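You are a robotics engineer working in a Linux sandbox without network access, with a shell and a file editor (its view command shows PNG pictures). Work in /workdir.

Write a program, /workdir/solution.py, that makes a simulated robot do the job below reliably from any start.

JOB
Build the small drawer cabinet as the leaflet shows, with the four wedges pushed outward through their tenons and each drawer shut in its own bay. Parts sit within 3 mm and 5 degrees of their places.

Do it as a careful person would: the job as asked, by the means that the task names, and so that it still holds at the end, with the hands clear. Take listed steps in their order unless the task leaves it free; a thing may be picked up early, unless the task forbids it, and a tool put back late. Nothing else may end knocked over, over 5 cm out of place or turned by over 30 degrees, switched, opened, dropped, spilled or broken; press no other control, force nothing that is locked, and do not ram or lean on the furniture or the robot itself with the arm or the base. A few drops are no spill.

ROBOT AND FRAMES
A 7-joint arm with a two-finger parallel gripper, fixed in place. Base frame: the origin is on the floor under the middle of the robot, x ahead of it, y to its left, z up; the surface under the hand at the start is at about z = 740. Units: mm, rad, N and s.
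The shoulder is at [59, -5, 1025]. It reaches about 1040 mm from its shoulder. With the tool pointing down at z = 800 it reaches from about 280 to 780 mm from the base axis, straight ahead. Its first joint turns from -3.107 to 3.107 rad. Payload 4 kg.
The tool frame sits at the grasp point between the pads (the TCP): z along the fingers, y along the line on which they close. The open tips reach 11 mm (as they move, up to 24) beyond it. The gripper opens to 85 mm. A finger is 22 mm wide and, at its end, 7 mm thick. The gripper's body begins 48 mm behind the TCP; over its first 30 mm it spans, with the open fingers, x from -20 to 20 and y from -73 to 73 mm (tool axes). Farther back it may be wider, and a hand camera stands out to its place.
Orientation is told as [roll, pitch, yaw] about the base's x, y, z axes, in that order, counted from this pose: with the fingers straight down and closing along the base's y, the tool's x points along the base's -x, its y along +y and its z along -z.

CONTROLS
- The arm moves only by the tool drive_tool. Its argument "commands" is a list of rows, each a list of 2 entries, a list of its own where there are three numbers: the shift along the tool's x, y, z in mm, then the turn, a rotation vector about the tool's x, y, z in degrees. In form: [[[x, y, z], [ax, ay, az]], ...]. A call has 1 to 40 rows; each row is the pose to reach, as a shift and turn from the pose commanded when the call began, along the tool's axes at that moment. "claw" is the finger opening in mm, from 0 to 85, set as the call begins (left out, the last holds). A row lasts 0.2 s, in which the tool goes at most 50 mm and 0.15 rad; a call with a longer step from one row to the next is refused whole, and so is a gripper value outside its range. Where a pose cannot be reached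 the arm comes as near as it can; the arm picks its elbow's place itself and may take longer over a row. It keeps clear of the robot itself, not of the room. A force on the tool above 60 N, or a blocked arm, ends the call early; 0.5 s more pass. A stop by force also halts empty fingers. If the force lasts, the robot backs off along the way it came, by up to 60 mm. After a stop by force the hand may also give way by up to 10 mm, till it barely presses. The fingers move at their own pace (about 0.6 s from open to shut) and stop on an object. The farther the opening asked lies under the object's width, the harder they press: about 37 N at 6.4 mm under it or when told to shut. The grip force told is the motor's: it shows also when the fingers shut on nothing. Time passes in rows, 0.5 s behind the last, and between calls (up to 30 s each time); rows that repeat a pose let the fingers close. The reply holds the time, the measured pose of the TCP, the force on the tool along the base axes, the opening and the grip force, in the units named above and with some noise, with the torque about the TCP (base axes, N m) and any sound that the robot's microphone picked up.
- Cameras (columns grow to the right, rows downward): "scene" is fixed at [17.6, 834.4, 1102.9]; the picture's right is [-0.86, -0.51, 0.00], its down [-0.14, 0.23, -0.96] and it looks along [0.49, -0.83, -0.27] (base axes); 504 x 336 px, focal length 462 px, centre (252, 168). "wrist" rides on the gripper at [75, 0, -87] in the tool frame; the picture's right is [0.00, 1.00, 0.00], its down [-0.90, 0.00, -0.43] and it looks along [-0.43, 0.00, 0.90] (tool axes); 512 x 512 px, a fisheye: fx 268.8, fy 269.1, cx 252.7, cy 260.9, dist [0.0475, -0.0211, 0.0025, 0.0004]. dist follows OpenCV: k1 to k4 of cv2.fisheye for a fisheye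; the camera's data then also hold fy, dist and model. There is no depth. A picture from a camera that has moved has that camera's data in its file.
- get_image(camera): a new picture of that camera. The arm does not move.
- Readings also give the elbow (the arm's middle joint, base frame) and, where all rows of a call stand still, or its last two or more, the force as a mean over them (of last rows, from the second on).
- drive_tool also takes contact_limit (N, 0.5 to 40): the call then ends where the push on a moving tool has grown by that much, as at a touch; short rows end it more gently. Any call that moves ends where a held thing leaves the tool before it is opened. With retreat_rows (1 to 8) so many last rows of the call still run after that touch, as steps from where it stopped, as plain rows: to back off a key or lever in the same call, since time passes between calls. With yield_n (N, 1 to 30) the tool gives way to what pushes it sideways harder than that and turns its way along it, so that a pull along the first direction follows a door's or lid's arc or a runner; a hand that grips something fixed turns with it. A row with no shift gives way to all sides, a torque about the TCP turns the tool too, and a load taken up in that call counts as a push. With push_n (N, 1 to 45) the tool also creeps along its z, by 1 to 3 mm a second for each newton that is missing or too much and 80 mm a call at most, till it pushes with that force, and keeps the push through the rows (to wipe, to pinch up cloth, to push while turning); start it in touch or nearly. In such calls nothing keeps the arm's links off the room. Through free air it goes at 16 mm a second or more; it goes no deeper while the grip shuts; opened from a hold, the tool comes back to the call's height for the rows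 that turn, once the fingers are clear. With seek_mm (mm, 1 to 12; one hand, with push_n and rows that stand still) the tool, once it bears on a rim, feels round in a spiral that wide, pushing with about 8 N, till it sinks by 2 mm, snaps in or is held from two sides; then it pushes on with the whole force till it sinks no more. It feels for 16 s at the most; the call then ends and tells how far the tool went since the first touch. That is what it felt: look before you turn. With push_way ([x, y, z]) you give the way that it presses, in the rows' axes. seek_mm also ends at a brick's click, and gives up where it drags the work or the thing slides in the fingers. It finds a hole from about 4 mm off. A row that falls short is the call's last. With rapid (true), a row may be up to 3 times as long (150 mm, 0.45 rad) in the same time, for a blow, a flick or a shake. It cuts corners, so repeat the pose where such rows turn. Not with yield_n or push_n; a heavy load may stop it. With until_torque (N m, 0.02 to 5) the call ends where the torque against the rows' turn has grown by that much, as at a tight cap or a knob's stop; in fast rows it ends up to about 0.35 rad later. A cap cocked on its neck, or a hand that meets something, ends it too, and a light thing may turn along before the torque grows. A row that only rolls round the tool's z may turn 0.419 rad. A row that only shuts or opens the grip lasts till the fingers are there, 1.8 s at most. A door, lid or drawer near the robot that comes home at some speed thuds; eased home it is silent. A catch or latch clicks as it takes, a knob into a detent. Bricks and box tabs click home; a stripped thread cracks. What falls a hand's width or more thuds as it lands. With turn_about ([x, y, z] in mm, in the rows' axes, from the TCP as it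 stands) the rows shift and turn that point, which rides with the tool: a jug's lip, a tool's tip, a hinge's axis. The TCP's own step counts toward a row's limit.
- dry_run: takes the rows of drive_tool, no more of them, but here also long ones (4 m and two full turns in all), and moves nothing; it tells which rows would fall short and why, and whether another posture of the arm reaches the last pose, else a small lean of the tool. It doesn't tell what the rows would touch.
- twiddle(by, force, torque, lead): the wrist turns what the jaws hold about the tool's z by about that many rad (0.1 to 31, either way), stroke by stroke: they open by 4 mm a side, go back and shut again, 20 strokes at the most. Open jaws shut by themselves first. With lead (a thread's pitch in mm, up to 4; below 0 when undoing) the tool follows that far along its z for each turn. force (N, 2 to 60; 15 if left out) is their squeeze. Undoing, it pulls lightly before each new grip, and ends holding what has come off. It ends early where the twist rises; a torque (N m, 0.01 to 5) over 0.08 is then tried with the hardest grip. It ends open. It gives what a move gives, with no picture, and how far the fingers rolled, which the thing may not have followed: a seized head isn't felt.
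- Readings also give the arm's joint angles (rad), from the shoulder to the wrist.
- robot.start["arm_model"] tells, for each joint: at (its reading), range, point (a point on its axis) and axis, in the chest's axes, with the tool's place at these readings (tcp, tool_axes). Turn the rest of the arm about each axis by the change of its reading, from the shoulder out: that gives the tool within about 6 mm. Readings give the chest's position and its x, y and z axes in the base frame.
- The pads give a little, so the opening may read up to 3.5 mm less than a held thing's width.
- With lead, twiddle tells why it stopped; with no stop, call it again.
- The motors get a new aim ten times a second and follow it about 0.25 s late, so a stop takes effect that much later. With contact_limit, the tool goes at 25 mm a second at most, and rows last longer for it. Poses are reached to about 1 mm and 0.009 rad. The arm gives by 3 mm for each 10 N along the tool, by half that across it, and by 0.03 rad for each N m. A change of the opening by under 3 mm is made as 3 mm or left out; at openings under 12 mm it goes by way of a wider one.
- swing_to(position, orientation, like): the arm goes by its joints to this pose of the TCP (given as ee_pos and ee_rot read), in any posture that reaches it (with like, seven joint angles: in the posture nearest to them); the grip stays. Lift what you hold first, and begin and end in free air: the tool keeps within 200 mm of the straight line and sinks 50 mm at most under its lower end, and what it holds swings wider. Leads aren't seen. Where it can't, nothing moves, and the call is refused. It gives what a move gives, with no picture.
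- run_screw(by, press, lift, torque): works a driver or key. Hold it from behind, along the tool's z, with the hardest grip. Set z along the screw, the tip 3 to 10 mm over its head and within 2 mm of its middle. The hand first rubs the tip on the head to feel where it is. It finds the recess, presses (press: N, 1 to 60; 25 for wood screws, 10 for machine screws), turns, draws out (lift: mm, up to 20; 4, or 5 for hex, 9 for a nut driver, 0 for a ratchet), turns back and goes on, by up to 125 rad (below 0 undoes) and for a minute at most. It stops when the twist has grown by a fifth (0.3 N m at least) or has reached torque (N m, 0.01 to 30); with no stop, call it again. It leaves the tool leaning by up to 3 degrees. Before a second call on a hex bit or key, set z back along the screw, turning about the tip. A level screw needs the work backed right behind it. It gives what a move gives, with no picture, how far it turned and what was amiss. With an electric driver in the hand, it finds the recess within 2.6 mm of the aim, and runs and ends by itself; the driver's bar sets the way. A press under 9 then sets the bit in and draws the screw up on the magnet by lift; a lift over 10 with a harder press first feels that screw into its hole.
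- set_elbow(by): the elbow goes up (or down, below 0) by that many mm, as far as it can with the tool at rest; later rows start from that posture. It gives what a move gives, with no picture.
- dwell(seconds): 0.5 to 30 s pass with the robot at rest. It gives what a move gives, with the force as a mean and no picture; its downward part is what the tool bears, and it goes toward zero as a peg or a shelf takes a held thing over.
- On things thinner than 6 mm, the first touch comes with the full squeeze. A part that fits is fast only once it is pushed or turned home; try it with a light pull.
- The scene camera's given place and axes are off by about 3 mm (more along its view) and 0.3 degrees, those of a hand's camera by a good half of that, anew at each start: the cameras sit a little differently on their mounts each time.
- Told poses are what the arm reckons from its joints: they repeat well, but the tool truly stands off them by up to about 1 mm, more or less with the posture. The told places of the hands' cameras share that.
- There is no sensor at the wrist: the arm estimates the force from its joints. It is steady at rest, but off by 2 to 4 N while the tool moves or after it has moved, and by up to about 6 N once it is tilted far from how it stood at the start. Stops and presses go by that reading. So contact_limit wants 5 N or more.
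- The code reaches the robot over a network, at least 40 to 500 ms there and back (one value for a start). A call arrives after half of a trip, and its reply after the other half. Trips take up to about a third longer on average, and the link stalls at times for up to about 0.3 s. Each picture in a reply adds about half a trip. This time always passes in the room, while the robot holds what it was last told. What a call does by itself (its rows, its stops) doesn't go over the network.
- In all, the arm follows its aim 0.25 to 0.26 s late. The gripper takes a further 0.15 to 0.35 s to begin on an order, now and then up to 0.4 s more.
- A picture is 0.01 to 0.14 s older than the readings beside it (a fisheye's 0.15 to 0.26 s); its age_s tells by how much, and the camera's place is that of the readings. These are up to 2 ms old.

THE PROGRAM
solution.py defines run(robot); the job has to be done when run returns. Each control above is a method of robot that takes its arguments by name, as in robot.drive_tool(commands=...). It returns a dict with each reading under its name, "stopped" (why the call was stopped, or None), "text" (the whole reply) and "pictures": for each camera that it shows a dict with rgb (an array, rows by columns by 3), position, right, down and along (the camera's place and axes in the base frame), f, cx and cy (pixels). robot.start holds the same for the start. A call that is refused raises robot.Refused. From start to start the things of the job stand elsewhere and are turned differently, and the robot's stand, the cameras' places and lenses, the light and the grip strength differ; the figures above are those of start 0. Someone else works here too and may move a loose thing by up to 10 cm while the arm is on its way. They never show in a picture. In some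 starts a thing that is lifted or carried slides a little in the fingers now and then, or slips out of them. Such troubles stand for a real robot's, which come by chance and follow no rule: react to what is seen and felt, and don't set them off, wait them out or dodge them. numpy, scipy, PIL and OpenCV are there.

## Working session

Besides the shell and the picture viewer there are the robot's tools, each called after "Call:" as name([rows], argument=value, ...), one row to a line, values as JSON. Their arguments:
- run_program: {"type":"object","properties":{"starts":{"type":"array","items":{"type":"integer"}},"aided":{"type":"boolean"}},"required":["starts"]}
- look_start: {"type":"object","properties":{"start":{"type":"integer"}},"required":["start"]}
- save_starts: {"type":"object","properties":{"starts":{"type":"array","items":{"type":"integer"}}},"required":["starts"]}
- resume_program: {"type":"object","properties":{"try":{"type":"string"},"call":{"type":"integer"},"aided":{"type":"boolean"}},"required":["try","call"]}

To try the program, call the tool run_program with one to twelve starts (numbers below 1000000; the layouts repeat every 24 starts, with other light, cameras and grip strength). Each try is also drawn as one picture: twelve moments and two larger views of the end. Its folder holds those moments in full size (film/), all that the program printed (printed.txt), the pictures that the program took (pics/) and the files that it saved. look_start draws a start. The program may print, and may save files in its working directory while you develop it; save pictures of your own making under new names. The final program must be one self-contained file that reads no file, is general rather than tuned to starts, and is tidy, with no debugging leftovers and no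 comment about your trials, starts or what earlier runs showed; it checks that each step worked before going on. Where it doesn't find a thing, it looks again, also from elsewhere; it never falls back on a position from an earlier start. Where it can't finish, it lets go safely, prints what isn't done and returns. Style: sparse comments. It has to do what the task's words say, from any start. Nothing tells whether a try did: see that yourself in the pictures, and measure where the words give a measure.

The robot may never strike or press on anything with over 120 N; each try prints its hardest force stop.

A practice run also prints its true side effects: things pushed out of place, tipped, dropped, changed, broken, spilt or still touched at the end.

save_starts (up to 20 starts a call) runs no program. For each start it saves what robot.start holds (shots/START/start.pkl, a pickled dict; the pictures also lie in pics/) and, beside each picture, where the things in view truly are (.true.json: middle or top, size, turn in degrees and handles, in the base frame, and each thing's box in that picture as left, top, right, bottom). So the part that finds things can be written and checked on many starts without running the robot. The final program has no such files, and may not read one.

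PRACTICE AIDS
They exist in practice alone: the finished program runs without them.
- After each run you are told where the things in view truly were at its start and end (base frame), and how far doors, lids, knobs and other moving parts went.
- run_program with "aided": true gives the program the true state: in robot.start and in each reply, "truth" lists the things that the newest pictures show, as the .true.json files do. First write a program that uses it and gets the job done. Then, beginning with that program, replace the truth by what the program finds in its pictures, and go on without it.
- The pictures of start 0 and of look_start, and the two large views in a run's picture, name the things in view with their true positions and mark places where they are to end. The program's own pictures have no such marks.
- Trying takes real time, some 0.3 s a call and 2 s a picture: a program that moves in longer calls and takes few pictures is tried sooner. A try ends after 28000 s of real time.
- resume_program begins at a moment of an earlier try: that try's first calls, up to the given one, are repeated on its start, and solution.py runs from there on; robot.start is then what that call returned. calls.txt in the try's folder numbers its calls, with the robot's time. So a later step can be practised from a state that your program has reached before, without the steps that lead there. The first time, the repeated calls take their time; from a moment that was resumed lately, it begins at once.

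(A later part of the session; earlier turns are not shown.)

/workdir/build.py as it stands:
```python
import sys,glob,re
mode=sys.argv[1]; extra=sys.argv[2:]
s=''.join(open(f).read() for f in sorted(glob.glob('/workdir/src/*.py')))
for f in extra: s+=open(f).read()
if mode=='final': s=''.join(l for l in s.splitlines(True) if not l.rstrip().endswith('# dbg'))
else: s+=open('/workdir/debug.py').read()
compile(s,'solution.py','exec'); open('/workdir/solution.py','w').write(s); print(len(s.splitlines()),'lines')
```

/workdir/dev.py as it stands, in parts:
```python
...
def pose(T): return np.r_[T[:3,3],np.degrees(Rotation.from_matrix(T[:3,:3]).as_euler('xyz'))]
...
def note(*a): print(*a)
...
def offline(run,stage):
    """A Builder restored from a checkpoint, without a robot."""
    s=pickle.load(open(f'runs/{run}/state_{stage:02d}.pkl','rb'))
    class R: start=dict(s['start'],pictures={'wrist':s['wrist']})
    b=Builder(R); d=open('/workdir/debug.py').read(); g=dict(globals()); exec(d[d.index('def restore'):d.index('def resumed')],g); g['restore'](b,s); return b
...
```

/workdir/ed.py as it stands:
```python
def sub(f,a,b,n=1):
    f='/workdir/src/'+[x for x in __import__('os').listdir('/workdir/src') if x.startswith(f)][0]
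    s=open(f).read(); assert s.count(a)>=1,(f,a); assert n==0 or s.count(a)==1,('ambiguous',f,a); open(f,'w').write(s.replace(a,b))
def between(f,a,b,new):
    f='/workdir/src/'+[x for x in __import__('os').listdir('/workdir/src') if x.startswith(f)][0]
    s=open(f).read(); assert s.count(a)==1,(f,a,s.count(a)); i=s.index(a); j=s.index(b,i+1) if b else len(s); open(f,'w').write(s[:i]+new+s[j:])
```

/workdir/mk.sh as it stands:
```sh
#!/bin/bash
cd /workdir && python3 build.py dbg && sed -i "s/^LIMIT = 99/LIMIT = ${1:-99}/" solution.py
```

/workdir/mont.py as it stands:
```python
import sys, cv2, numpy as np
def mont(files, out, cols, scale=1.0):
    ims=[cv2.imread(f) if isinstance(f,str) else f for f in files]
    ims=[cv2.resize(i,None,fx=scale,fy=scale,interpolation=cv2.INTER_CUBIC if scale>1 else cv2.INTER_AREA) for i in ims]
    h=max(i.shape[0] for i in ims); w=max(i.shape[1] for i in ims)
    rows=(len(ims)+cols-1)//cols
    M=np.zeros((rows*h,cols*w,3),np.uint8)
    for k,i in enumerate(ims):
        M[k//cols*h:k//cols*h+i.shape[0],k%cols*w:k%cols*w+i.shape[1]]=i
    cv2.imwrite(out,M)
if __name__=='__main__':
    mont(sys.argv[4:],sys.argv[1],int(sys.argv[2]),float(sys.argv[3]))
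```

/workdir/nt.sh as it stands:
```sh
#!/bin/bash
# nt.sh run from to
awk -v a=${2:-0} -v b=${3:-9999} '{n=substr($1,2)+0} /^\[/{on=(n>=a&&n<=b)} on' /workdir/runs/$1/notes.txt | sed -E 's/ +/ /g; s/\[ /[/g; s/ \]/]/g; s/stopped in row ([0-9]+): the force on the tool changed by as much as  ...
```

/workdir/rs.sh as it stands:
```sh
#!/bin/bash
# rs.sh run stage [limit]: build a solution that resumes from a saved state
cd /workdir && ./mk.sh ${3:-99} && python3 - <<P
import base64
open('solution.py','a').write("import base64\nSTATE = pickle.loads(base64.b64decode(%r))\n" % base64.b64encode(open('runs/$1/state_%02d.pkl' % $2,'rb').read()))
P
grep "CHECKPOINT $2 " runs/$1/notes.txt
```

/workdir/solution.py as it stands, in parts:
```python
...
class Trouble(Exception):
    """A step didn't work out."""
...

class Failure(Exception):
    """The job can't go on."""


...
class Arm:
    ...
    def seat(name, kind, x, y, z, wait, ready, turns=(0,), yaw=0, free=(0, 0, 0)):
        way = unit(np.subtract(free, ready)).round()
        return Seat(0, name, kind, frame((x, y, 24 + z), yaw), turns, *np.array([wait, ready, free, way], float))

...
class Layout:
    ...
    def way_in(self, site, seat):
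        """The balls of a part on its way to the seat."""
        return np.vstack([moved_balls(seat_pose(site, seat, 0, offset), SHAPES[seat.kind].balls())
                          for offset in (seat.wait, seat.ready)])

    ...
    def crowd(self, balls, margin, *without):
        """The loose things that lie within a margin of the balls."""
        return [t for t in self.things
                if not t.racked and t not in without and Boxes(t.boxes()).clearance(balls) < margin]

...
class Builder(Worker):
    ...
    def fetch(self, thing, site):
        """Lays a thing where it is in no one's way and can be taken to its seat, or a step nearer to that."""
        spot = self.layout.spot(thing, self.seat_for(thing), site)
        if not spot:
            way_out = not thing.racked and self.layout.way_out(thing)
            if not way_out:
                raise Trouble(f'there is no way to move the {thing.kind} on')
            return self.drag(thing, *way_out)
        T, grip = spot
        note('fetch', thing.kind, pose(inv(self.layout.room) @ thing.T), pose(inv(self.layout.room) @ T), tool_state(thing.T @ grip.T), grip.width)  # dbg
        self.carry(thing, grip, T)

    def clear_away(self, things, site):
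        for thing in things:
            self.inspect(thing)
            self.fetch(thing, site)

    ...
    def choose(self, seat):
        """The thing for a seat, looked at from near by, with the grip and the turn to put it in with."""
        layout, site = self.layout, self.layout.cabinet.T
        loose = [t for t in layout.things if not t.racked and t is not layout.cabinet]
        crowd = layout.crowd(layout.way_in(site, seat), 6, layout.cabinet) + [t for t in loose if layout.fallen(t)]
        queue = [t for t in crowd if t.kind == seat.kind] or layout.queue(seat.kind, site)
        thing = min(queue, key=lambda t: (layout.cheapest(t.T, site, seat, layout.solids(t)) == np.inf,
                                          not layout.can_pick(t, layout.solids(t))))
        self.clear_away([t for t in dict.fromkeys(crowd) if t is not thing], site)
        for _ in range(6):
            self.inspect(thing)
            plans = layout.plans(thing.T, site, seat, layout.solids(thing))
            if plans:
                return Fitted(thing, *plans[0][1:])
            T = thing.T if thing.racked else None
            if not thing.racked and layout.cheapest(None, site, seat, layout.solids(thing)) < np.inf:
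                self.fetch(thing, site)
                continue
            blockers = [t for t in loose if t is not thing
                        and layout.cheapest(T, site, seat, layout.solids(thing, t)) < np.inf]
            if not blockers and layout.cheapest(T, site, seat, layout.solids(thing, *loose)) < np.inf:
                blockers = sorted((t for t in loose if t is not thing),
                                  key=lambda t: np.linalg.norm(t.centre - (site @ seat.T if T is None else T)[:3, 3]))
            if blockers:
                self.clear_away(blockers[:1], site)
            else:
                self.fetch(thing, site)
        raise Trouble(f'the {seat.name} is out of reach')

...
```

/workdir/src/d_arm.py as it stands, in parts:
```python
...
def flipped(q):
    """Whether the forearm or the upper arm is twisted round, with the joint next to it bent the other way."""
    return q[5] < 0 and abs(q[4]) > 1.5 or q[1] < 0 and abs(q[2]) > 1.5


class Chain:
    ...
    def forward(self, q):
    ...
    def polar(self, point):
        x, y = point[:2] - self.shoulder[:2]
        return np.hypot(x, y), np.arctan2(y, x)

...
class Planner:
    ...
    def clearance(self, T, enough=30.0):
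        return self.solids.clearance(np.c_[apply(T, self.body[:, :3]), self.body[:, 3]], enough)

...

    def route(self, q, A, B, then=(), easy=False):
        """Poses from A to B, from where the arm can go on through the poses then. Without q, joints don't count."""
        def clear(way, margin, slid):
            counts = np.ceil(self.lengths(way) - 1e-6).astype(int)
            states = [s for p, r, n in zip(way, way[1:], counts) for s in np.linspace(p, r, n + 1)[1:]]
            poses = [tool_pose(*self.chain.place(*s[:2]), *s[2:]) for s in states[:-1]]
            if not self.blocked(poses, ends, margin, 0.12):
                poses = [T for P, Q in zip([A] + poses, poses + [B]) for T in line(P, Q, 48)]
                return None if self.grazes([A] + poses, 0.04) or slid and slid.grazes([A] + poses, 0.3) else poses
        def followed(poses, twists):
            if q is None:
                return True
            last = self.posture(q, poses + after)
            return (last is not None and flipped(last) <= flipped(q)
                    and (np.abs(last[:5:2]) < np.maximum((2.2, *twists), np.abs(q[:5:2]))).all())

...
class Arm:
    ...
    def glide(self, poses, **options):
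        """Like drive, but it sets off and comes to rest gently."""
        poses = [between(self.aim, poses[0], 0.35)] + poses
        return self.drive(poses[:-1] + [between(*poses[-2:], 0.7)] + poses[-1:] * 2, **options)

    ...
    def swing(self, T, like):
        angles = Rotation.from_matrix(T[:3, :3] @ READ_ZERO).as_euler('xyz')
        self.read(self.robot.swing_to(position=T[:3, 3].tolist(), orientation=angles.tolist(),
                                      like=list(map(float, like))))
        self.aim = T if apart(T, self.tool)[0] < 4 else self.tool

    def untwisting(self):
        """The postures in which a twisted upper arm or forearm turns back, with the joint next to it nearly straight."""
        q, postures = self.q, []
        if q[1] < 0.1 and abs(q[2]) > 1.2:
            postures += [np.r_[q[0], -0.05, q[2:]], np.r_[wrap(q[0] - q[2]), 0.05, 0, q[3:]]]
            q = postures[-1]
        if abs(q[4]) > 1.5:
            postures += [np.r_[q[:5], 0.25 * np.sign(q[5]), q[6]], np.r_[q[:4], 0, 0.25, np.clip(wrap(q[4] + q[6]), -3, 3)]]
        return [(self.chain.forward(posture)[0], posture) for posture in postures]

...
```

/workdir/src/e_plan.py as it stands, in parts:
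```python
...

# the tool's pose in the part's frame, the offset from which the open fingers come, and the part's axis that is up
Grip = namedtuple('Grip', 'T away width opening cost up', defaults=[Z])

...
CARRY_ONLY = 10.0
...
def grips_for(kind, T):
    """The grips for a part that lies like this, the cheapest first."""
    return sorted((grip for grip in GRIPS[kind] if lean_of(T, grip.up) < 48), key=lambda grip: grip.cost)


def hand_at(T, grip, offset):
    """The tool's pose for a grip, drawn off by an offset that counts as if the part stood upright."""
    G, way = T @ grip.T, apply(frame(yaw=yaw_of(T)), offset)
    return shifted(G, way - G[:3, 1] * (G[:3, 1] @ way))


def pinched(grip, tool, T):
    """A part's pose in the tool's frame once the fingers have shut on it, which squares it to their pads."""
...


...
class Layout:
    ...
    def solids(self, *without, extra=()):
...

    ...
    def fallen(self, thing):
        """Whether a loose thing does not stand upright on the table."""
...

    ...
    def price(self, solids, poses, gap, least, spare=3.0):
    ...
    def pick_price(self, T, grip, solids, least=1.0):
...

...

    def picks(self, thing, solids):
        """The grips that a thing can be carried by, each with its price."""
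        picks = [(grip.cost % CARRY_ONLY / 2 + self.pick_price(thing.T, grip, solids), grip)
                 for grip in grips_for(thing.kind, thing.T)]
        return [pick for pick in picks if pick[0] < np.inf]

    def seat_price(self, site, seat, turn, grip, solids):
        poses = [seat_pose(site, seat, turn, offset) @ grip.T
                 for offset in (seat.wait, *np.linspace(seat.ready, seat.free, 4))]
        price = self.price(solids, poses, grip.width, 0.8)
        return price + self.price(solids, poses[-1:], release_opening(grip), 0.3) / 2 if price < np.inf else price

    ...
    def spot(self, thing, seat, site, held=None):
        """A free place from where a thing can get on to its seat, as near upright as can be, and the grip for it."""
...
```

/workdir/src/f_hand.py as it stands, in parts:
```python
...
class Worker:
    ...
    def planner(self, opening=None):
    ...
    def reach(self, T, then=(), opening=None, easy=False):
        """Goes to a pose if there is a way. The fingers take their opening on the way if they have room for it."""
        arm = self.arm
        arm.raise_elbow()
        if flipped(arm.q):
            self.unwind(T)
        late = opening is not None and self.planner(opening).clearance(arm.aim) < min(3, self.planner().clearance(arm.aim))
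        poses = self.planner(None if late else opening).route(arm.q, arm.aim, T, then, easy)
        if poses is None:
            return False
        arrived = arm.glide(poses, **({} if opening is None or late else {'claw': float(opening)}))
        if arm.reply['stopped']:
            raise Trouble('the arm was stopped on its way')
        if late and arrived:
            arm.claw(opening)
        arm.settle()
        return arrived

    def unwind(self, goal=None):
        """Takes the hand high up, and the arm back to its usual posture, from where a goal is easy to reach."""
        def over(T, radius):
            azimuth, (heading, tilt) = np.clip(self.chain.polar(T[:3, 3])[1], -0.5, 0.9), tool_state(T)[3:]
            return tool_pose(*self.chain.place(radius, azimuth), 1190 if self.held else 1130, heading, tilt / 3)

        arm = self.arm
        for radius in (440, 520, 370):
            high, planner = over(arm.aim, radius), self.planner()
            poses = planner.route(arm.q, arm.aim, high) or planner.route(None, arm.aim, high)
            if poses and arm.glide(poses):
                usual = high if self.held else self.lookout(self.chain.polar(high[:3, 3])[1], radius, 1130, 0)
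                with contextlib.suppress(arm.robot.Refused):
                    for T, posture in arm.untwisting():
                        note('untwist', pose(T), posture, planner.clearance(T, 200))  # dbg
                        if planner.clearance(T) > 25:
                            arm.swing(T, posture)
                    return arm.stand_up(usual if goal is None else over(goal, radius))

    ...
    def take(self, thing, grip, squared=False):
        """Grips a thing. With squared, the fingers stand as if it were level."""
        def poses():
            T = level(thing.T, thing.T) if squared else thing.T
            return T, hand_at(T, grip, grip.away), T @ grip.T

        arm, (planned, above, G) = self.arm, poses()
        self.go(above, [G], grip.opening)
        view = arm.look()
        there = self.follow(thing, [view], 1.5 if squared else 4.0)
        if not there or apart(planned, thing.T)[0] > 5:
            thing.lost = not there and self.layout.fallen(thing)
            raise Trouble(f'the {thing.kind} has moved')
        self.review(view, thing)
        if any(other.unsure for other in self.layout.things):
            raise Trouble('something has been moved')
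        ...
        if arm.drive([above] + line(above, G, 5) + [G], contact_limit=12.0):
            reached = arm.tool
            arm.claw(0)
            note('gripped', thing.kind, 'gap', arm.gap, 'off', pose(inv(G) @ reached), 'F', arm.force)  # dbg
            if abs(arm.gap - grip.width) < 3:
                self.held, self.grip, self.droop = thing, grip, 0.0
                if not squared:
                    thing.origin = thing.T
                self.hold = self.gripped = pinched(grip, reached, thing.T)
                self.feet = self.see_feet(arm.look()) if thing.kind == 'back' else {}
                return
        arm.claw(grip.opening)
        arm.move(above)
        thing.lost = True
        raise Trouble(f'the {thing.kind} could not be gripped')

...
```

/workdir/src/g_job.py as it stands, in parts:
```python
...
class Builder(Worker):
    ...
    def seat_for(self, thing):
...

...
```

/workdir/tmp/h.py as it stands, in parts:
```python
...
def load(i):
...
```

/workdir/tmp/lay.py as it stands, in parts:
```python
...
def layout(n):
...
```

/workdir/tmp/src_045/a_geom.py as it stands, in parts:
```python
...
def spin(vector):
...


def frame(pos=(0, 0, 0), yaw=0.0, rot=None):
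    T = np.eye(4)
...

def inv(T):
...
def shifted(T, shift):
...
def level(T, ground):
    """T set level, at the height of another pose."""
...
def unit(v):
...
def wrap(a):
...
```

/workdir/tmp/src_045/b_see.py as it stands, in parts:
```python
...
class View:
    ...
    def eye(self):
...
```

```bash
cd /workdir && W=200 ./nt.sh 048_start48 0 28 | grep -v "follow\|held\|cabinet" | head -40; ./r - <<'E'
import pickle, numpy as np
log=pickle.load(open('runs/048_start48/log.pkl','rb'))
for k,(n,kw,d) in enumerate(log[:28]):
    if 'ee_pos' in d: print(k,n,np.round(d['ee_pos']),np.round(d['joint angles'],2),np.round(d['elbow']))
    elif 'refused' in d: print(k,n,kw)
E
```

```text
[1 260] CHECKPOINT 0 calls 0
[2 266] elbow 39 0 [-1.47 0.84 -0.7 2.04 -0.33 0.58 2.07] [-0.99 0.69 0.01 2.06 -0.93 0.88 2.65] [-0.19 0.21 0.32 0.02 -0.09 0.13]
[4 269] inspect wedge 0.88 0.29 
[4 269] fetch wedge [273.71 26.19 0 0 0 -88.13] [260 5 0 0 0 -30.] [593.4 -9.69 766.06 0.03 0.44] 48
[8 280] gripped wedge gap 48.0 off [-0.34 0.29 -0.1 0.1 0.1 0.03] F [1.8 -0.6 -1.7]
[9 283] route 5 False
[10 293] untwist [730 125 1514.44 -80.24 -69.6 -73.35] [-0.8 0.5 -1.46 1.16 -2.56 -0.25 2.73] 200
[11 298] untwist [707.77 162.39 1524.16 -74.17 -70.77 -71.22] [-0.8 0.5 -1.46 1.16 0 0.25 0.17] 200
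[12 298] REFUSED it found no way there; nothing moved
[12 298] route 5 False
[13 304] untwist [665.59 222.18 1454.83 -90.69 -82.76 -49.43] [-0.84 0.6 -1.72 1.37 -2.38 -0.25 2.88] 200
[14 307] untwist [625.93 261.49 1467.92 -68.35 -83.76 -61.41] [-0.84 0.6 -1.72 1.37 0 0.25 0.49] 200
[15 307] REFUSED it found no way there; nothing moved
[15 307] route 22 True
[16 314] untwist [390.3 315.01 1513.83 -56.75 -70.9 -51.33] [-0.95 0.78 -2.35 1.69 -2.27 -0.25 2.59] 200
[17 319] untwist [327.17 328.41 1522.69 -45.41 -72.8 -50.74] [-0.95 0.78 -2.35 1.69 0 0.25 0.32] 200
[18 319] REFUSED it found no way there; nothing moved
[18 319] route 10 True
[28 351] stop touch row 5 off 28.1 0.1 [1.1 0.8 -0.7] [-0.51 0.73 0.2 1.77 -0.22 0.65 0.84]
[28 351] dragged wedge [3.34 40.15 0.] False [-1.86 28.02 -0.98 -0.11 0 -0.02] [1.1 0.8 -0.7]
0 start [ 400. -175.  821.] [-1.47  0.84 -0.7   2.04 -0.33  0.58  2.07] [  83. -309. 1310.]
1 set_elbow [ 400. -175.  820.] [-1.    0.69  0.    2.06 -0.93  0.88  2.65] [ 202. -228. 1349.]
2 drive_tool [522. -52. 830.] [-0.    0.55  0.38  2.05 -1.    0.54  1.68] [ 283.   -6. 1381.]
4 drive_tool [593. -10. 806.] [ 0.14  0.65  0.26  2.   -1.22  0.19  1.23] [ 313.   31. 1360.]
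6 drive_tool [593. -10. 766.] [-0.3   0.78 -0.37  2.   -1.31 -0.21  1.48] [ 340.  -92. 1326.]
7 drive_tool [593. -10. 766.] [-0.3   0.78 -0.37  2.   -1.31 -0.21  1.48] [ 339.  -91. 1326.]
8 drive_tool [592. -10. 802.] [-0.33  0.7  -0.41  2.   -1.76 -0.22  1.91] [ 313.  -92. 1349.]
9 drive_tool [ 498.   -8. 1190.] [-0.8   0.5  -1.46  1.16 -2.56 -1.74  2.73] [ 188. -148. 1398.]
10 swing_to [ 730.  125. 1514.] [-0.81  0.52 -1.51  1.16 -2.4  -0.26  2.61] [ 194. -156. 1392.]
11 swing_to {'position': [707.7716347489945, 162.39321441744102, 1524.1603034259251], 'orientation': [-1.8471409422475675, 1.2351754406012696, 1.8986401758413858], 'like': [-0.803, 0.497, -1.457, 1.157, 0.0, 0.25, 0.1719999999999997]}
12 drive_tool [ 571.   96. 1190.] [-0.84  0.6  -1.72  1.37 -2.38 -1.3   2.88] [ 205. -183. 1375.]
13 swing_to [ 666.  222. 1455.] [-0.83  0.64 -1.76  1.37 -2.24 -0.28  2.77] [ 215. -190. 1367.]
14 swing_to {'position': [625.9346862614808, 261.4912302296261, 1467.918299660464], 'orientation': [-1.9487039573714113, 1.4618342032297562, 2.0698618388229058], 'like': [-0.845, 0.602, -1.717, 1.372, 0.0, 0.25, 0.4939999999999998]}
15 drive_tool [ 407.  127. 1190.] [-0.95  0.78 -2.35  1.69 -2.27 -1.55  2.59] [ 217. -248. 1327.]
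16 swing_to [ 390.  315. 1514.] [-0.91  0.81 -2.37  1.69 -2.13 -0.29  2.48] [ 233. -248. 1318.]
17 swing_to {'position': [327.1741081835619, 328.41053676046033, 1522.687293121302], 'orientation': [-2.3489635581721204, 1.2705201646597173, 2.255998779086708], 'like': [-0.951, 0.782, -2.347, 1.686, 0.0, 0.25, 0.32299999999999995]}
18 drive_tool [578.  16. 801.] [-0.61  0.83 -0.54  1.8  -0.27  0.45  1.56] [ 310. -182. 1310.]
19 drive_tool [575.  -1. 811.] [-0.54  0.77 -0.44  1.77 -0.24  0.53  1.48] [ 307. -153. 1329.]
21 drive_tool [575.  -1. 790.] [-0.54  0.81 -0.44  1.78 -0.23  0.48  1.49] [ 318. -160. 1316.]
22 drive_tool [575.  -1. 766.] [-0.54  0.87 -0.44  1.79 -0.22  0.43  1.51] [ 331. -168. 1300.]
23 drive_tool [575.  -1. 765.] [-0.54  0.87 -0.44  1.79 -0.22  0.42  1.51] [ 331. -169. 1299.]
24 drive_tool [574.  -1. 805.] [-0.53  0.78 -0.42  1.78 -0.26  0.52  1.5 ] [ 310. -153. 1327.]
25 drive_tool [ 434. -293.  806.] [-0.52  0.69  0.22  1.74 -0.21  0.74  0.85] [ 289. -139. 1349.]
26 drive_tool [ 434. -293.  776.] [-0.54  0.74  0.2   1.75 -0.22  0.66  0.86] [ 302. -151. 1334.]
27 drive_tool [ 436. -282.  778.] [-0.51  0.73  0.2   1.78 -0.22  0.65  0.84] [ 303. -143. 1337.]
```

```bash
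cd /workdir && for d in runs/04[0-5]_*; do n=$(grep -c untwist $d/notes.txt); [ $n -gt 0 ] && grep -A1 "untwist" $d/notes.txt | grep "untwist\|REFUSED" | sed -E "s/ +/ /g; s/\[ /[/g; s/^/$(basename $d) /" | cut -c1-130; done | head -50; ls runs | grep -c "^04[0-5]"
```

```text
041_start43 [2 968] untwist [786.85 240.01 1374.54 101.71 21.05 109.68] [0.6 0.37 0.41 1.18 2.84 -0.25 -1.03] 200
041_start43 [3 973] untwist [792.02 217.92 1374.49 101.79 21.34 105.37] [0.6 0.37 0.41 1.18 0. 0.25 1.8 ] 200
042_start213 [52 697] untwist [527.15 534.33 1345.24 -106.29 -22.61 -33.96] [0.54 0.26 -0.42 1.36 -2.73 -0.25 1.67] 200
042_start213 [53 701] untwist [501.61 552.84 1342.27 -106.82 -21.72 -28.05] [0.54 0.26 -0.42 1.36 0. 0.25 -1.07] 200
042_start213 [142 916] untwist [319.08 596.78 1329.15 -113.33 -43.35 -2.07] [0.19 0.24 -1.14 1.52 -2.59 -0.25 2.02] 200
042_start213 [143 920] untwist [277.87 606.77 1326.99 -113.4 -41.92 5.65] [0.19 0.24 -1.14 1.52 0. 0.25 -0.56] 200
043_start49 [557 1301] untwist [752.34 67.56 1387.19 -102.43 41.81 -105.37] [1.14 0.39 1.34 1.38 2.65 -0.25 0.94] 200
043_start49 [558 1306] untwist [746.56 31.97 1391.94 -101.16 41.73 -111.36] [1.14 0.39 1.34 1.38 0. 0.25 -2.69] 200
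045_start58 [229 644] untwist [724.53 201.82 1472.62 97.95 -61.49 96.85] [0.81 0.19 0.62 1.23 2.91 -0.25 -2.53] 200
045_start58 [230 648] untwist [728.08 185.24 1472.69 98. -61.68 93.52] [0.81 0.19 0.62 1.23 0. 0.25 0.38] 200
045_start58 [231 648] REFUSED it found no way there; nothing moved
045_start64 [507 1200] untwist [610.01 439.61 1476.31 -96.45 58.54 -59.01] [1.01 0.21 0.43 1.19 2.96 -0.25 0.64] 200
045_start64 [508 1204] untwist [617.7 428.69 1476.44 -96.53 58.71 -61.69] [1.01 0.21 0.43 1.19 0. 0.25 -2.68] 200
045_start64 [509 1204] REFUSED it found no way there; nothing moved
045_start64 [510 1212] untwist [593.78 408.8 1401.34 -171.46 78.95 -135.12] [0.94 0.13 0.32 1.39 3.07 -0.25 0.06] 200
045_start64 [511 1216] untwist [596.63 404.85 1401.55 152.5 77.65 -172.93] [0.94 0.13 0.32 1.39 0. 0.25 3. ] 200
045_start64 [512 1216] REFUSED it found no way there; nothing moved
045_start64 [515 1234] untwist [676.08 245.47 1548.6 -70.76 58.73 -72.49] [1.53 0.59 1.79 1.21 2.4 -0.25 0.61] 200
045_start64 [516 1239] untwist [669.65 193.1 1561.95 -63.15 61.71 -75.17] [1.53 0.59 1.79 1.21 0. 0.25 3. ] 200
045_start64 [517 1239] REFUSED it found no way there; nothing moved
045_start64 [518 1246] untwist [676.86 154.48 1465.75 -42.08 85.54 -52.04] [1.56 0.65 1.9 1.43 2.44 -0.25 0.11] 200
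045_start64 [519 1250] untwist [663.17 106.53 1480.19 -10.16 83.92 -29.5 ] [1.56 0.65 1.9 1.43 0. 0.25 2.55] 200
045_start64 [520 1250] REFUSED it found no way there; nothing moved
045_start64 [521 1257] untwist [516.2 -48.68 1503.94 -51.36 75.01 -85.28] [1.76 0.74 2.45 1.73 2.42 -0.25 0.42] 200
045_start64 [522 1261] untwist [482.88 -89.58 1510.22 -40.03 76.3 -83.86] [1.76 0.74 2.45 1.73 0. 0.25 2.85] 200
045_start64 [523 1261] REFUSED it found no way there; nothing moved
045_start64 [525 1281] untwist [599.76 -142.41 1455.68 -52.48 87.9 -90.97] [1.39 0.61 2.13 1.61 2.58 -0.25 0.07] 200
045_start64 [526 1284] untwist [571.98 -172.34 1465.49 -7.66 86.89 -53.85] [1.39 0.61 2.13 1.61 0. 0.25 2.65] 200
045_start64 [527 1284] REFUSED it found no way there; nothing moved
045_start64 [528 1289] untwist [679.05 -233.54 1450.09 -149.47 88.56 170.88] [0.89 0.51 1.7 1.38 2.61 -0.25 0.03] 89.6178221459841
045_start64 [529 1293] untwist [652.76 -261.52 1459.95 13.03 89.41 -33.88] [0.89 0.51 1.7 1.38 0. 0.25 2.63] 90.29297261259387
045_start64 [530 1293] REFUSED it found no way there; nothing moved
045_start64 [531 1299] untwist [500.08 -259.26 1444.21 -122.07 84.81 -169.09] [1.55 0.47 2.4 1.72 2.75 -0.25 0.15] 200
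045_start64 [532 1303] untwist [478.25 -277.85 1447.8 -118.17 85.51 -170.67] [1.55 0.47 2.4 1.72 0. 0.25 2.9 ] 199.52689364913954
045_start64 [533 1303] REFUSED it found no way there; nothing moved
045_start64 [541 1331] untwist [755.18 -211.73 1337.79 105.52 -13.57 68.85] [-0.01 0.28 0.4 1.34 2.67 -0.25 -1.44] 83.506397966699
045_start64 [542 1335] untwist [741.58 -243.97 1333.39 106.38 -12.53 62.08] [-0.01 0.28 0.4 1.34 0. 0.25 1.23] 71.08194951719994
045_start67 [316 787] untwist [562.1 517.66 1476.28 -93.15 -26.91 -40.6 ] [0.45 0.28 -0.49 1.12 -2.78 -0.25 1.82] 200
045_start67 [317 792] untwist [540.24 535.55 1474.99 -93.43 -27.27 -35.34] [0.45 0.28 -0.49 1.12 0. 0.25 -0.96] 200
045_start67 [318 792] REFUSED it found no way there; nothing moved
045_start67 [319 801] untwist [399.26 568.53 1443.27 -99.74 -70.86 -7.36] [-0.1 0.49 -1.55 1.35 -2.35 -0.25 2.52] 200
045_start67 [320 805] untwist [341.34 580.2 1449.24 -96.7 -71.77 0.64] [-0.1 0.49 -1.55 1.35 0. 0.25 0.17] 200
045_start67 [321 805] REFUSED it found no way there; nothing moved
37grep: runs/044_start48/notes.txt: No such file or directory
bash: [: -gt: unary operator expected
```

```bash
cd /workdir && ./r - <<'E'
from ed import *
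sub('d', "def route(self, q, A, B, then=(), easy=False):", "def route(self, q, A, B, then=(), easy=False, may_flip=False):")
sub('d', "flipped(last) <= flipped(q)", "flipped(last) <= may_flip")
between('f', """        if flipped(arm.q):
            self.unwind(T)
""", "        arrived = arm.glide(", """        for again in range(1 + flipped(arm.q)):
            if again:
                self.unwind(T)
            late = opening is not None and self.planner(opening).clearance(arm.aim) < min(3, self.planner().clearance(arm.aim))
            poses = self.planner(None if late else opening).route(arm.q, arm.aim, T, then, easy, again and flipped(arm.q))
            if poses:
                break
        else:
            return False
""")
sub('f', "planner.route(arm.q, arm.aim, high) or", "planner.route(arm.q, arm.aim, high, may_flip=True) or")
sub('d', """            postures += [np.r_[q[:5], 0.25 * np.sign(q[5]), q[6]], np.r_[q[:4], 0, 0.25, np.clip(wrap(q[4] + q[6]), -3, 3)]]
""", """            azimuth = self.chain.polar(self.chain.forward(q)[1][5])[1]
            straight = np.r_[azimuth, 0.35, 0, 1.45, q[4], 0.25 * np.sign(q[5]), q[6]]
            postures += [(q + straight) / 2, straight, np.r_[straight[:4], 0, 0.25, np.clip(wrap(q[4] + q[6]), -3, 3)]]
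""")
E
./r - <<'E'
from dev import *
b=offline('045_start48',0); ch=b.chain
for q in ([-0.8,0.5,-1.46,1.16,-2.56,-1.74,2.73],[-0.84,0.6,-1.72,1.37,-2.38,-1.3,2.88],[-0.95,0.78,-2.35,1.69,-2.27,-1.55,2.59],[0.81,0.19,0.62,1.23,2.91,-1.7,-2.53],[1.76,0.74,2.45,1.73,2.42,-1.5,0.42],[2.65,-0.4,1.38,1.47,2.59,-1.77,1.7]):
    b.arm.q=q=np.array(q); out=[]
    for T,p in b.arm.untwisting():
        pts=np.array([ch.forward(s)[0][:3,3] for s in np.linspace(q,p,20)]); a,c=pts[0],pts[-1]; u=unit(c-a)
        dev=np.linalg.norm(pts-a-np.outer(np.clip((pts-a)@u,0,np.linalg.norm(c-a)),u),axis=1).max()
        out.append('%s dev %.0f sink %.0f'%(c.round(),dev,min(a[2],c[2])-pts[:,2].min())); q=p
    print(ch.forward(b.arm.q)[0][:3,3].round(),' | '.join(out))
E
```

```text
[ 498.   -5. 1189.] [ 682.   -9. 1137.] dev 16 sink 0 | [ 787.  -57. 1218.] dev 22 sink 0 | [ 785.  -14. 1206.] dev 74 sink 0
[ 570.   97. 1191.] [ 712.   80. 1125.] dev 19 sink 0 | [ 792.    0. 1227.] dev 22 sink 0 | [ 783.   53. 1206.] dev 72 sink 0
[ 405.  128. 1190.] [ 620.  181. 1059.] dev 35 sink 0 | [ 793.   38. 1233.] dev 51 sink 1 | [ 779.   95. 1206.] dev 70 sink 0
[ 431.  168. 1187.] [ 610.  230. 1163.] dev 8 sink 1 | [ 738.  259. 1208.] dev 11 sink 0 | [ 743.  243. 1206.] dev 76 sink 0
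[ 415.   96. 1187.] [ 621.  191. 1051.] dev 34 sink 0 | [ 661.  416. 1224.] dev 55 sink 2 | [ 683.  371. 1206.] dev 72 sink 0
[  64.  283. 1285.] [  -7.  322. 1225.] dev 4 sink 0 | [  -8.  321. 1200.] dev 3 sink 0 | [  88.  557. 1172.] dev 15 sink 1 | [ 235.  707. 1217.] dev 15 sink 0 | [ 272.  693. 1206.] dev 74 sink 0
```

```bash
cd /workdir && ./r - <<'E'
from ed import *
sub('f', """                    for T, posture in arm.untwisting():
                        note('untwist', pose(T), posture, planner.clearance(T, 200))  # dbg
                        if planner.clearance(T) > 25:
                            arm.swing(T, posture)
""", """                    stops = arm.untwisting()
                    for T, posture in stops if all(planner.clearance(T) > 25 for T, _ in stops) else ():
                        note('untwist', pose(T), posture, planner.clearance(T, 200))  # dbg
                        arm.swing(T, posture)
""")
sub('e', """# the tool's pose in the part's frame, the offset from which the open fingers come, and the part's axis that is up
Grip = namedtuple('Grip', 'T away width opening cost up', defaults=[Z])""",
"""# the tool's pose in the part's frame, the offset from which the open fingers come, the part's axis that is up,
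# and how the part rolls as the fingers shut
Grip = namedtuple('Grip', 'T away width opening cost up roll', defaults=[Z, np.eye(4)])""")
sub('e', """def hand_at(T, grip, offset):""", '''def level_grips(thing):
    """Grips for a thing that leans or lies on another: along a level line, and not as deep."""
    for grip, rise in itertools.product(grips_for(thing.kind, thing.T), (0, 2, 4)):
        closing = (thing.T @ grip.T)[:3, 1]
        turn = frame(thing.centre, rot=spin(np.arcsin(closing[2]) * unit(np.cross(Z, closing))))
        yield grip._replace(T=shifted(grip.T, rise * grip.up), cost=grip.cost % CARRY_ONLY + rise / 2,
                            roll=inv(thing.T) @ turn @ shifted(thing.T, -thing.centre))


def hand_at(T, grip, offset):''')
between('e', "    def picks(self, thing, solids):", "    def seat_price", '''    def picks(self, thing, solids):
        """The grips that a thing can be carried by, each with its price."""
        def priced(grips):
            picks = [(g.cost % CARRY_ONLY / 2 + self.pick_price(thing.T @ g.roll, g, solids), g) for g in grips]
            return [pick for pick in picks if pick[0] < np.inf]

        picks = priced(grips_for(thing.kind, thing.T))
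        return priced(level_grips(thing)) if not picks and thing in self.things and self.fallen(thing) else picks

''')
sub('f', """            T = level(thing.T, thing.T) if squared else thing.T
""", """            T = level(thing.T, thing.T) if squared else thing.T @ grip.roll
""")
sub('f', """        arm, (planned, above, G) = self.arm, poses()
""", """        arm, planned, (_, above, G) = self.arm, thing.T, poses()
""")
sub('f', "pinched(grip, reached, thing.T)", "pinched(grip, reached, thing.T @ grip.roll)")
E
./r - <<'E'
from dev import *
b=offline('045_start48',0); lay=b.layout
w=[t for t in lay.things if t.kind=='wedge' and lay.fallen(t)][0]
for p,g in lay.picks(w,lay.solids(w)): print(round(p,2),g.width,pose(w.T@g.roll@g.T),pose(w.T@g.roll))
t=time.time(); T,g=lay.spot(w,b.seat_for(w),lay.cabinet.T); print(pose(T),g.width,time.time()-t)
E
./rs.sh 045_start48 0 1
```

```text
0.86 14 [ 429.12 -273.99  774.44  180.     -1.15 -179.6 ] [ 438.75 -280.92  753.27  -90.    -88.85    0.4 ]
0.69 14 [ 429.16 -273.99  776.44  180.     -1.15 -179.6 ] [ 438.75 -280.92  753.27  -90.    -88.85    0.4 ]
1.0 14 [ 429.2  -273.99  778.44  180.     -1.15 -179.6 ] [ 438.75 -280.92  753.27  -90.    -88.85    0.4 ]
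0.86 14 [ 429.12 -273.99  774.44 -180.      1.15    0.4 ] [ 438.75 -280.92  753.27  -90.    -88.85    0.4 ]
0.69 14 [ 429.16 -273.99  776.44 -180.      1.15    0.4 ] [ 438.75 -280.92  753.27  -90.    -88.85    0.4 ]
1.0 14 [ 429.2  -273.99  778.44 -180.      1.15    0.4 ] [ 438.75 -280.92  753.27  -90.    -88.85    0.4 ]
1.0 14 [ 436.13 -273.94  776.66  180.    -26.15 -179.6 ] [ 438.75 -280.92  753.27  -90.    -88.85    0.4 ]
1.0 14 [ 436.17 -273.94  778.66  180.    -26.15 -179.6 ] [ 438.75 -280.92  753.27  -90.    -88.85    0.4 ]
1.5 14 [ 436.21 -273.94  780.66  180.    -26.15 -179.6 ] [ 438.75 -280.92  753.27  -90.    -88.85    0.4 ]
1.58 14 [ 422.2  -274.04  776.94 -180.    -23.85    0.4 ] [ 438.75 -280.92  753.27  -90.    -88.85    0.4 ]
1.63 14 [ 422.24 -274.04  778.94 -180.    -23.85    0.4 ] [ 438.75 -280.92  753.27  -90.    -88.85    0.4 ]
2.11 14 [ 422.28 -274.04  780.94 -180.    -23.85    0.4 ] [ 438.75 -280.92  753.27  -90.    -88.85    0.4 ]
2.78 14 [ 441.74 -273.9   773.87  180.    -51.15 -179.6 ] [ 438.75 -280.92  753.27  -90.    -88.85    0.4 ]
2.86 14 [ 441.78 -273.9   775.87  180.    -51.15 -179.6 ] [ 438.75 -280.92  753.27  -90.    -88.85    0.4 ]
3.4 14 [ 441.82 -273.9   777.87  180.    -51.15 -179.6 ] [ 438.75 -280.92  753.27  -90.    -88.85    0.4 ]
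3.77 14 [ 416.49 -274.08  774.38 -180.    -48.85    0.4 ] [ 438.75 -280.92  753.27  -90.    -88.85    0.4 ]
3.83 14 [ 416.53 -274.08  776.38 -180.    -48.85    0.4 ] [ 438.75 -280.92  753.27  -90.    -88.85    0.4 ]
4.31 14 [ 416.57 -274.08  778.38 -180.    -48.85    0.4 ] [ 438.75 -280.92  753.27  -90.    -88.85    0.4 ]
[ 396.37 -449.09  745.   -150.06  -90.      0.  ] 14 0.400148868560791
2896 lines
[116 260] CHECKPOINT 0 calls 115<sys>:0: UserWarning: Gimbal lock detected. Setting third angle to zero since it is not possible to uniquely determine all angles.
```

Call:
resume_program(try="045_start48", call=115)

```text
start 48: the program ran to its end; ended at 850 s after 175 calls; force stops 0; side effects: none; picture: runs/049_start48/film.png
truly, at the start (base frame, mm): cabinet plinth middle [522.0, -30.0, 752.0], turned -90.0 degrees; left cabinet side middle [574.0, 382.0, 850.0], turned -90.0 degrees; right cabinet side middle [574.0, 332.0, 850.0], turned -90.0 degrees; white back panel middle [647.0, -30.0, 822.0], turned -90.0 degrees; brown divider middle [574.0, 280.0, 775.0], turned -90.0 degrees; brown divider middle [574.0, 236.0, 775.0], turned -90.0 degrees; brown divider middle [574.0, 192.0, 775.0], turned -90.0 degrees; brown divider middle [574.0, 148.0, 775.0], turned -90.0 degrees; lipped shelf middle [433.0, -275.0, 751.0], turned 92.0 degrees; lipped shelf middle [548.0, -369.0, 751.0], turned 88.0 degrees; crested top board middle [662.0, -288.0, 769.0], turned -91.0 degrees; dark wedge middle [410.0, 36.0, 748.0], turned 96.0 degrees; dark wedge middle [725.0, 121.0, 748.0], turned -51.0 degrees; dark wedge middle [395.0, -30.0, 748.0], turned 23.0 degrees; dark wedge middle [600.0, -9.0, 748.0], turned -88.0 degrees;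 blue drawer middle [474.0, 407.0, 760.0], turned 176.0 degrees
truly, at the end (base frame, mm): cabinet plinth middle [482.0, -80.0, 752.0], turned -50.0 degrees; left cabinet side middle [574.0, 382.0, 850.0], turned -90.0 degrees; right cabinet side middle [574.0, 332.0, 850.0], turned -90.0 degrees; white back panel middle [647.0, -30.0, 822.0], turned -90.0 degrees; brown divider middle [574.0, 280.0, 775.0], turned -90.0 degrees; brown divider middle [574.0, 236.0, 775.0], turned -90.0 degrees; brown divider middle [574.0, 192.0, 775.0], turned -90.0 degrees; brown divider middle [574.0, 148.0, 775.0], turned -90.0 degrees; lipped shelf middle [433.0, -284.0, 751.0], turned 93.0 degrees; lipped shelf middle [548.0, -369.0, 751.0], turned 88.0 degrees; crested top board middle [662.0, -288.0, 769.0], turned -91.0 degrees; dark wedge middle [725.0, 121.0, 748.0], turned -51.0 degrees; dark wedge middle [408.0, -434.0, 745.0], turned -10.0 degrees; dark wedge middle [615.0, 6.0, 744.0], turned -91.0 degrees; blue drawer middle [474.0, 407.0, 760.0], turned 176.0 degrees; red drawer middle [415.0, 269.0, 760.0], turned 77.0 degrees
Stopped: there is no way to move the wedge on. Not done: right side, left side, back, bottom divider, bottom divider, lower shelf, lower divider, upper shelf, upper divider, top, wedge, wedge, wedge, wedge, blue drawer, red drawer, yellow drawer
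```

```bash
cd /workdir && W=170 ./nt.sh 049_start48 5 999 | grep -v "elbow\|follow\|held\|cabinet" | head -40
```

```text
[8 280] gripped wedge gap 48.0 off [-0.72 0.07 0.17 -0.08 0.04 -0.2] F [2.3 0 -1.7]
[9 282] route 22 True
[10 284] TROUBLE the arm was stopped on its way ['build', 'lay_out', 'clear_away', 'fetch', 'carry', 'set_down', 'go', 'reach']
[10 284] route 22 True
[22 302] sighted wedge 788 [(1.23, 90), (1.21, 90), (1.14, 93), (1.03, 0), (1.02, 178)] (array([621., 5., 745., -171., 90., 0.]), '')
[32 325] examine [1.23, 1.11] 0.05 [621 5 745 -171 90 0.] 
[43 355] examine [1.23, 1.11, 1.29] 0.05 [622 5 745 -172 90 0.] 
[46 389] overlook 0.94 336 [-0.15 0.46 0.08] 
[46 389] fetch wedge [544.28 -133.86 9.65 -1.91 -58.91 2.69] [713.5 -176.06 5 -60 -90 0.] [429.24 -285.95 773.12 -3.13 0.02] 14
[50 398] stop None off 7.6 0.8 [3 -0.4 10.9] [-0.05 0.91 0.95 1.79 -0.88 0.95 -1.74]
[50 398] gripped wedge gap 0.0 off [0.13 -0.4 -0.46 -0 -0.19 0.11] F [3 -0.4 10.9]
[52 401] stop None off 7.1 0.7 [0.8 0.2 -0.7] [-0.03 0.87 0.99 1.76 -0.81 1.02 -1.79]
[52 401] TROUBLE the wedge could not be gripped ['build', 'lay_out', 'clear_away', 'fetch', 'carry', 'take']
[63 414] sighted wedge 150 [(1.06, 93), (1.05, 89), (1.01, 90), (1.0, 90), (0.84, 89)] (array([440., -293., 751., 121., -85., 152.]), '')
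[73 436] examine [1.01, 1.28] 0.05 [440 -292 754 -86 -90 0.] 
[84 470] examine [1.01, 1.28, 0.59] 0.05 [440 -292 754 -86 -90 0.] 
[86 491] overlook 0.93 336 [0.03 -0.62 -0.05] 
[90 510] stop None off 16.3 1.0 [5.8 4.6 8.] [-0.04 1.29 -0.91 1.85 -1.35 -1.74 0.33]
[90 510] dragged wedge [-43.45 -10.59 0.] True [-7.94 -3.48 7.54 0.51 0.83 0.22] [5.8 4.6 8.]
[93 523] untwist [664.18 54.26 1138.49 -151.26 -24.47 -62.44] [-0.01 0.3 -0.29 1.42 -2.71 -0.87 1.73] 200
[94 526] untwist [777.42 119.05 1212.88 -121.25 -32.25 -66.79] [0.21 0.35 0 1.45 -2.71 -0.25 1.73] 200
[95 528] untwist [769.06 150.86 1205.89 -122.13 -29.91 -60.69] [0.21 0.35 0 1.45 0 0.25 -0.97] 200
[107 552] sighted wedge 205 [(1.32, 170), (1.31, 2), (1.23, 173), (1.22, 9), (1.22, 0)] (array([614., 5., 751., -170., -0., -1.]), '')
[117 575] examine [1.33, 1.25] 0.05 [614 5 752 -172 -0 -1.] 
[127 605] examine [1.32, 1.25, 1.2] 0.05 [614 5 752 -172 -2 -1.] 
[127 605] fetch wedge [556.28 -133.01 13.91 3.75 -90 0.] [713.5 -176.06 5 -60 -90 0.] [429.15 -285.58 774.89 -3.08 -0.] 14
[131 632] gripped wedge gap 15.6 off [0.15 1 0.19 0 -0.29 -0.02] F [1.1 0.6 -0.1]
[133 636] route 22 True
[134 638] TROUBLE the arm was stopped on its way ['build', 'choose', 'clear_away', 'fetch', 'carry', 'set_down', 'go', 'reach']
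[134 638] route 22 True
[146 658] sighted wedge 486 [(1.23, 90), (1.22, 95), (1.21, 90), (1.19, 84), (1.06, 0)] (array([405., -442., 745., -101., -90., 0.]), '')
[156 683] examine [1.25, 0.59] 0.05 [405 -442 745 -100 -90 0.] 
[164 711] examine [1.25, 0.59, 1.24] 0.05 [405 -442 745 -100 -90 0.] 
[166 731] overlook 0.94 336 [0.25 0.63 0.02] 
[166 731] TROUBLE there is no way to move the wedge on ['build', 'choose', 'clear_away', 'fetch']
[168 752] overlook 0.94 336 [-0.03 0.13 -0.01] 
[168 752] TROUBLE there is no way to move the wedge on ['build', 'choose', 'clear_away', 'fetch']
[170 775] overlook 0.94 336 [-0.11 -0.02 -0.] 
[170 775] TROUBLE there is no way to move the wedge on ['build', 'choose', 'clear_away', 'fetch']
[172 796] overlook 0.94 336 [0 -0.04 0.] 
```

```bash
cd /workdir && ./r - <<'E'
import pickle, numpy as np
log=pickle.load(open('runs/049_start48/log.pkl','rb'))
for k,(n,kw,d) in enumerate(log):
    if 'ee_pos' in d and (84<k<93 or 47<k<52 or k in (8,9,132,133)) and n!='get_image': print(k,n,len(kw.get('commands',[])),np.round(d['ee_pos']),np.round(d['ee_rot'],2),np.round(d['joint angles'],2),np.round(d['elbow']),d['finger_gap'],np.round(d['force']),(d['stopped'] or '')[:50])
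E
```

```text
8 drive_tool 8 [593. -10. 802.] [ 0.    0.44 -3.1 ] [ 0.13  0.66  0.24  2.01 -1.3   0.18  1.32] [ 316.   29. 1357.] 48.0 [ 2. -0. -2.] 
9 drive_tool 11 [580.  -5. 808.] [-0.    0.43 -2.41] [-0.12  0.68  0.14  1.9  -1.    0.53  1.82] [ 322.  -37. 1352.] 25.6 [ 2.  1. -1.] stopped in row 7: the held thing left the tool; th
48 drive_tool 10 [ 430. -274.  776.] [0.   0.04 0.02] [-0.05  0.92  0.94  1.79 -0.88  0.95 -1.74] [ 398.  -27. 1274.] 27.9 [ 3. -0. -1.] 
49 drive_tool 1 [ 432. -276.  782.] [-0.    0.03  0.02] [-0.05  0.91  0.95  1.79 -0.88  0.95 -1.74] [ 394.  -26. 1279.] 0.0 [ 3. -0. 11.] 
50 drive_tool 1 [ 432. -276.  783.] [-0.01  0.02  0.02] [-0.05  0.91  0.95  1.79 -0.88  0.94 -1.73] [ 394.  -26. 1280.] 27.9 [ 3.  1. -2.] 
51 drive_tool 5 [ 429. -272.  809.] [0.   0.05 0.02] [-0.03  0.87  0.99  1.76 -0.81  1.02 -1.79] [ 386.  -17. 1290.] 27.9 [ 1.  0. -1.] 
86 set_elbow 0 [ 390. -186.  847.] [ 0.    0.7  -2.28] [-1.3   0.67 -0.36  2.03 -0.65  0.79  2.39] [ 124. -253. 1355.] 27.9 [ 4.  2. -1.] 
87 drive_tool 23 [604.  18. 804.] [0.   0.91 2.1 ] [-0.05  1.23 -0.96  1.72 -1.39 -1.73  0.52] [ 454.  -29. 1171.] 0.0 [ 1.  1. -1.] 
88 drive_tool 7 [605.  17. 779.] [0.   0.91 2.1 ] [-0.05  1.28 -0.94  1.71 -1.35 -1.72  0.49] [ 461.  -27. 1151.] 0.0 [2. 2. 0.] 
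89 drive_tool 17 [565.   8. 763.] [-0.01  0.92  2.09] [-0.04  1.29 -0.91  1.85 -1.35 -1.74  0.33] [ 462.  -24. 1147.] 0.0 [6. 5. 8.] 
90 drive_tool 6 [562.   6. 792.] [0.   0.91 2.1 ] [-0.06  1.23 -0.95  1.87 -1.41 -1.74  0.38] [ 453.  -32. 1172.] 0.0 [ 1.  2. -1.] 
91 set_elbow 0 [562.   6. 792.] [0.   0.91 2.1 ] [ 0.49  0.92 -0.04  1.89 -1.8  -0.98  0.41] [ 358.  154. 1279.] 0.0 [ 1.  1. -1.] 
92 drive_tool 11 [ 498.    5. 1130.] [-0.   0.3  2.1] [-0.23  0.25 -0.58  1.39 -2.71 -1.49  1.73] [ 157.  -29. 1433.] 0.0 [ 2.  2. -2.] 
132 set_elbow 0 [ 429. -285.  811.] [ 0.   -0.    0.07] [-1.27  0.97 -1.07  1.74  0.97  1.06  3.06] [ 153. -331. 1267.] 15.6 [ 1.  1. -1.] 
133 drive_tool 12 [ 399. -428.  810.] [ 0.    0.   -0.99] [-1.34  0.98 -0.85  1.43  0.79  1.09  2.48] [ 132. -340. 1262.] 0.0 [ 1.  2. -2.] stopped in row 10: the held thing left the tool; t
```

```bash
cd /workdir && ./r - <<'E'
from ed import *
sub('d', '''class Failure(Exception):''', '''class Stuck(Trouble):
    """The hand has no way to move a thing."""


class Failure(Exception):''')
sub('g', "raise Trouble(f'there is no way to move the", "raise Stuck(f'there is no way to move the")
sub('g', """        crowd = layout.crowd(layout.way_in(site, seat), 6, layout.cabinet) + [t for t in loose if layout.fallen(t)]
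        queue = [t for t in crowd if t.kind == seat.kind] or layout.queue(seat.kind, site)
""", """        crowd = layout.crowd(layout.way_in(site, seat), 6, layout.cabinet)
        fallen = [t for t in loose if layout.fallen(t) and t not in crowd]
        queue = [t for t in crowd + fallen if t.kind == seat.kind] or layout.queue(seat.kind, site)
""")
sub('g', """        self.clear_away([t for t in dict.fromkeys(crowd) if t is not thing], site)
""", """        self.clear_away([t for t in crowd if t is not thing], site)
        with contextlib.suppress(Stuck):
            self.clear_away([t for t in fallen if t is not thing], site)
""")
E
./mk.sh; cp solution.py tmp/sol_050.py
```

```text
2903 lines
```

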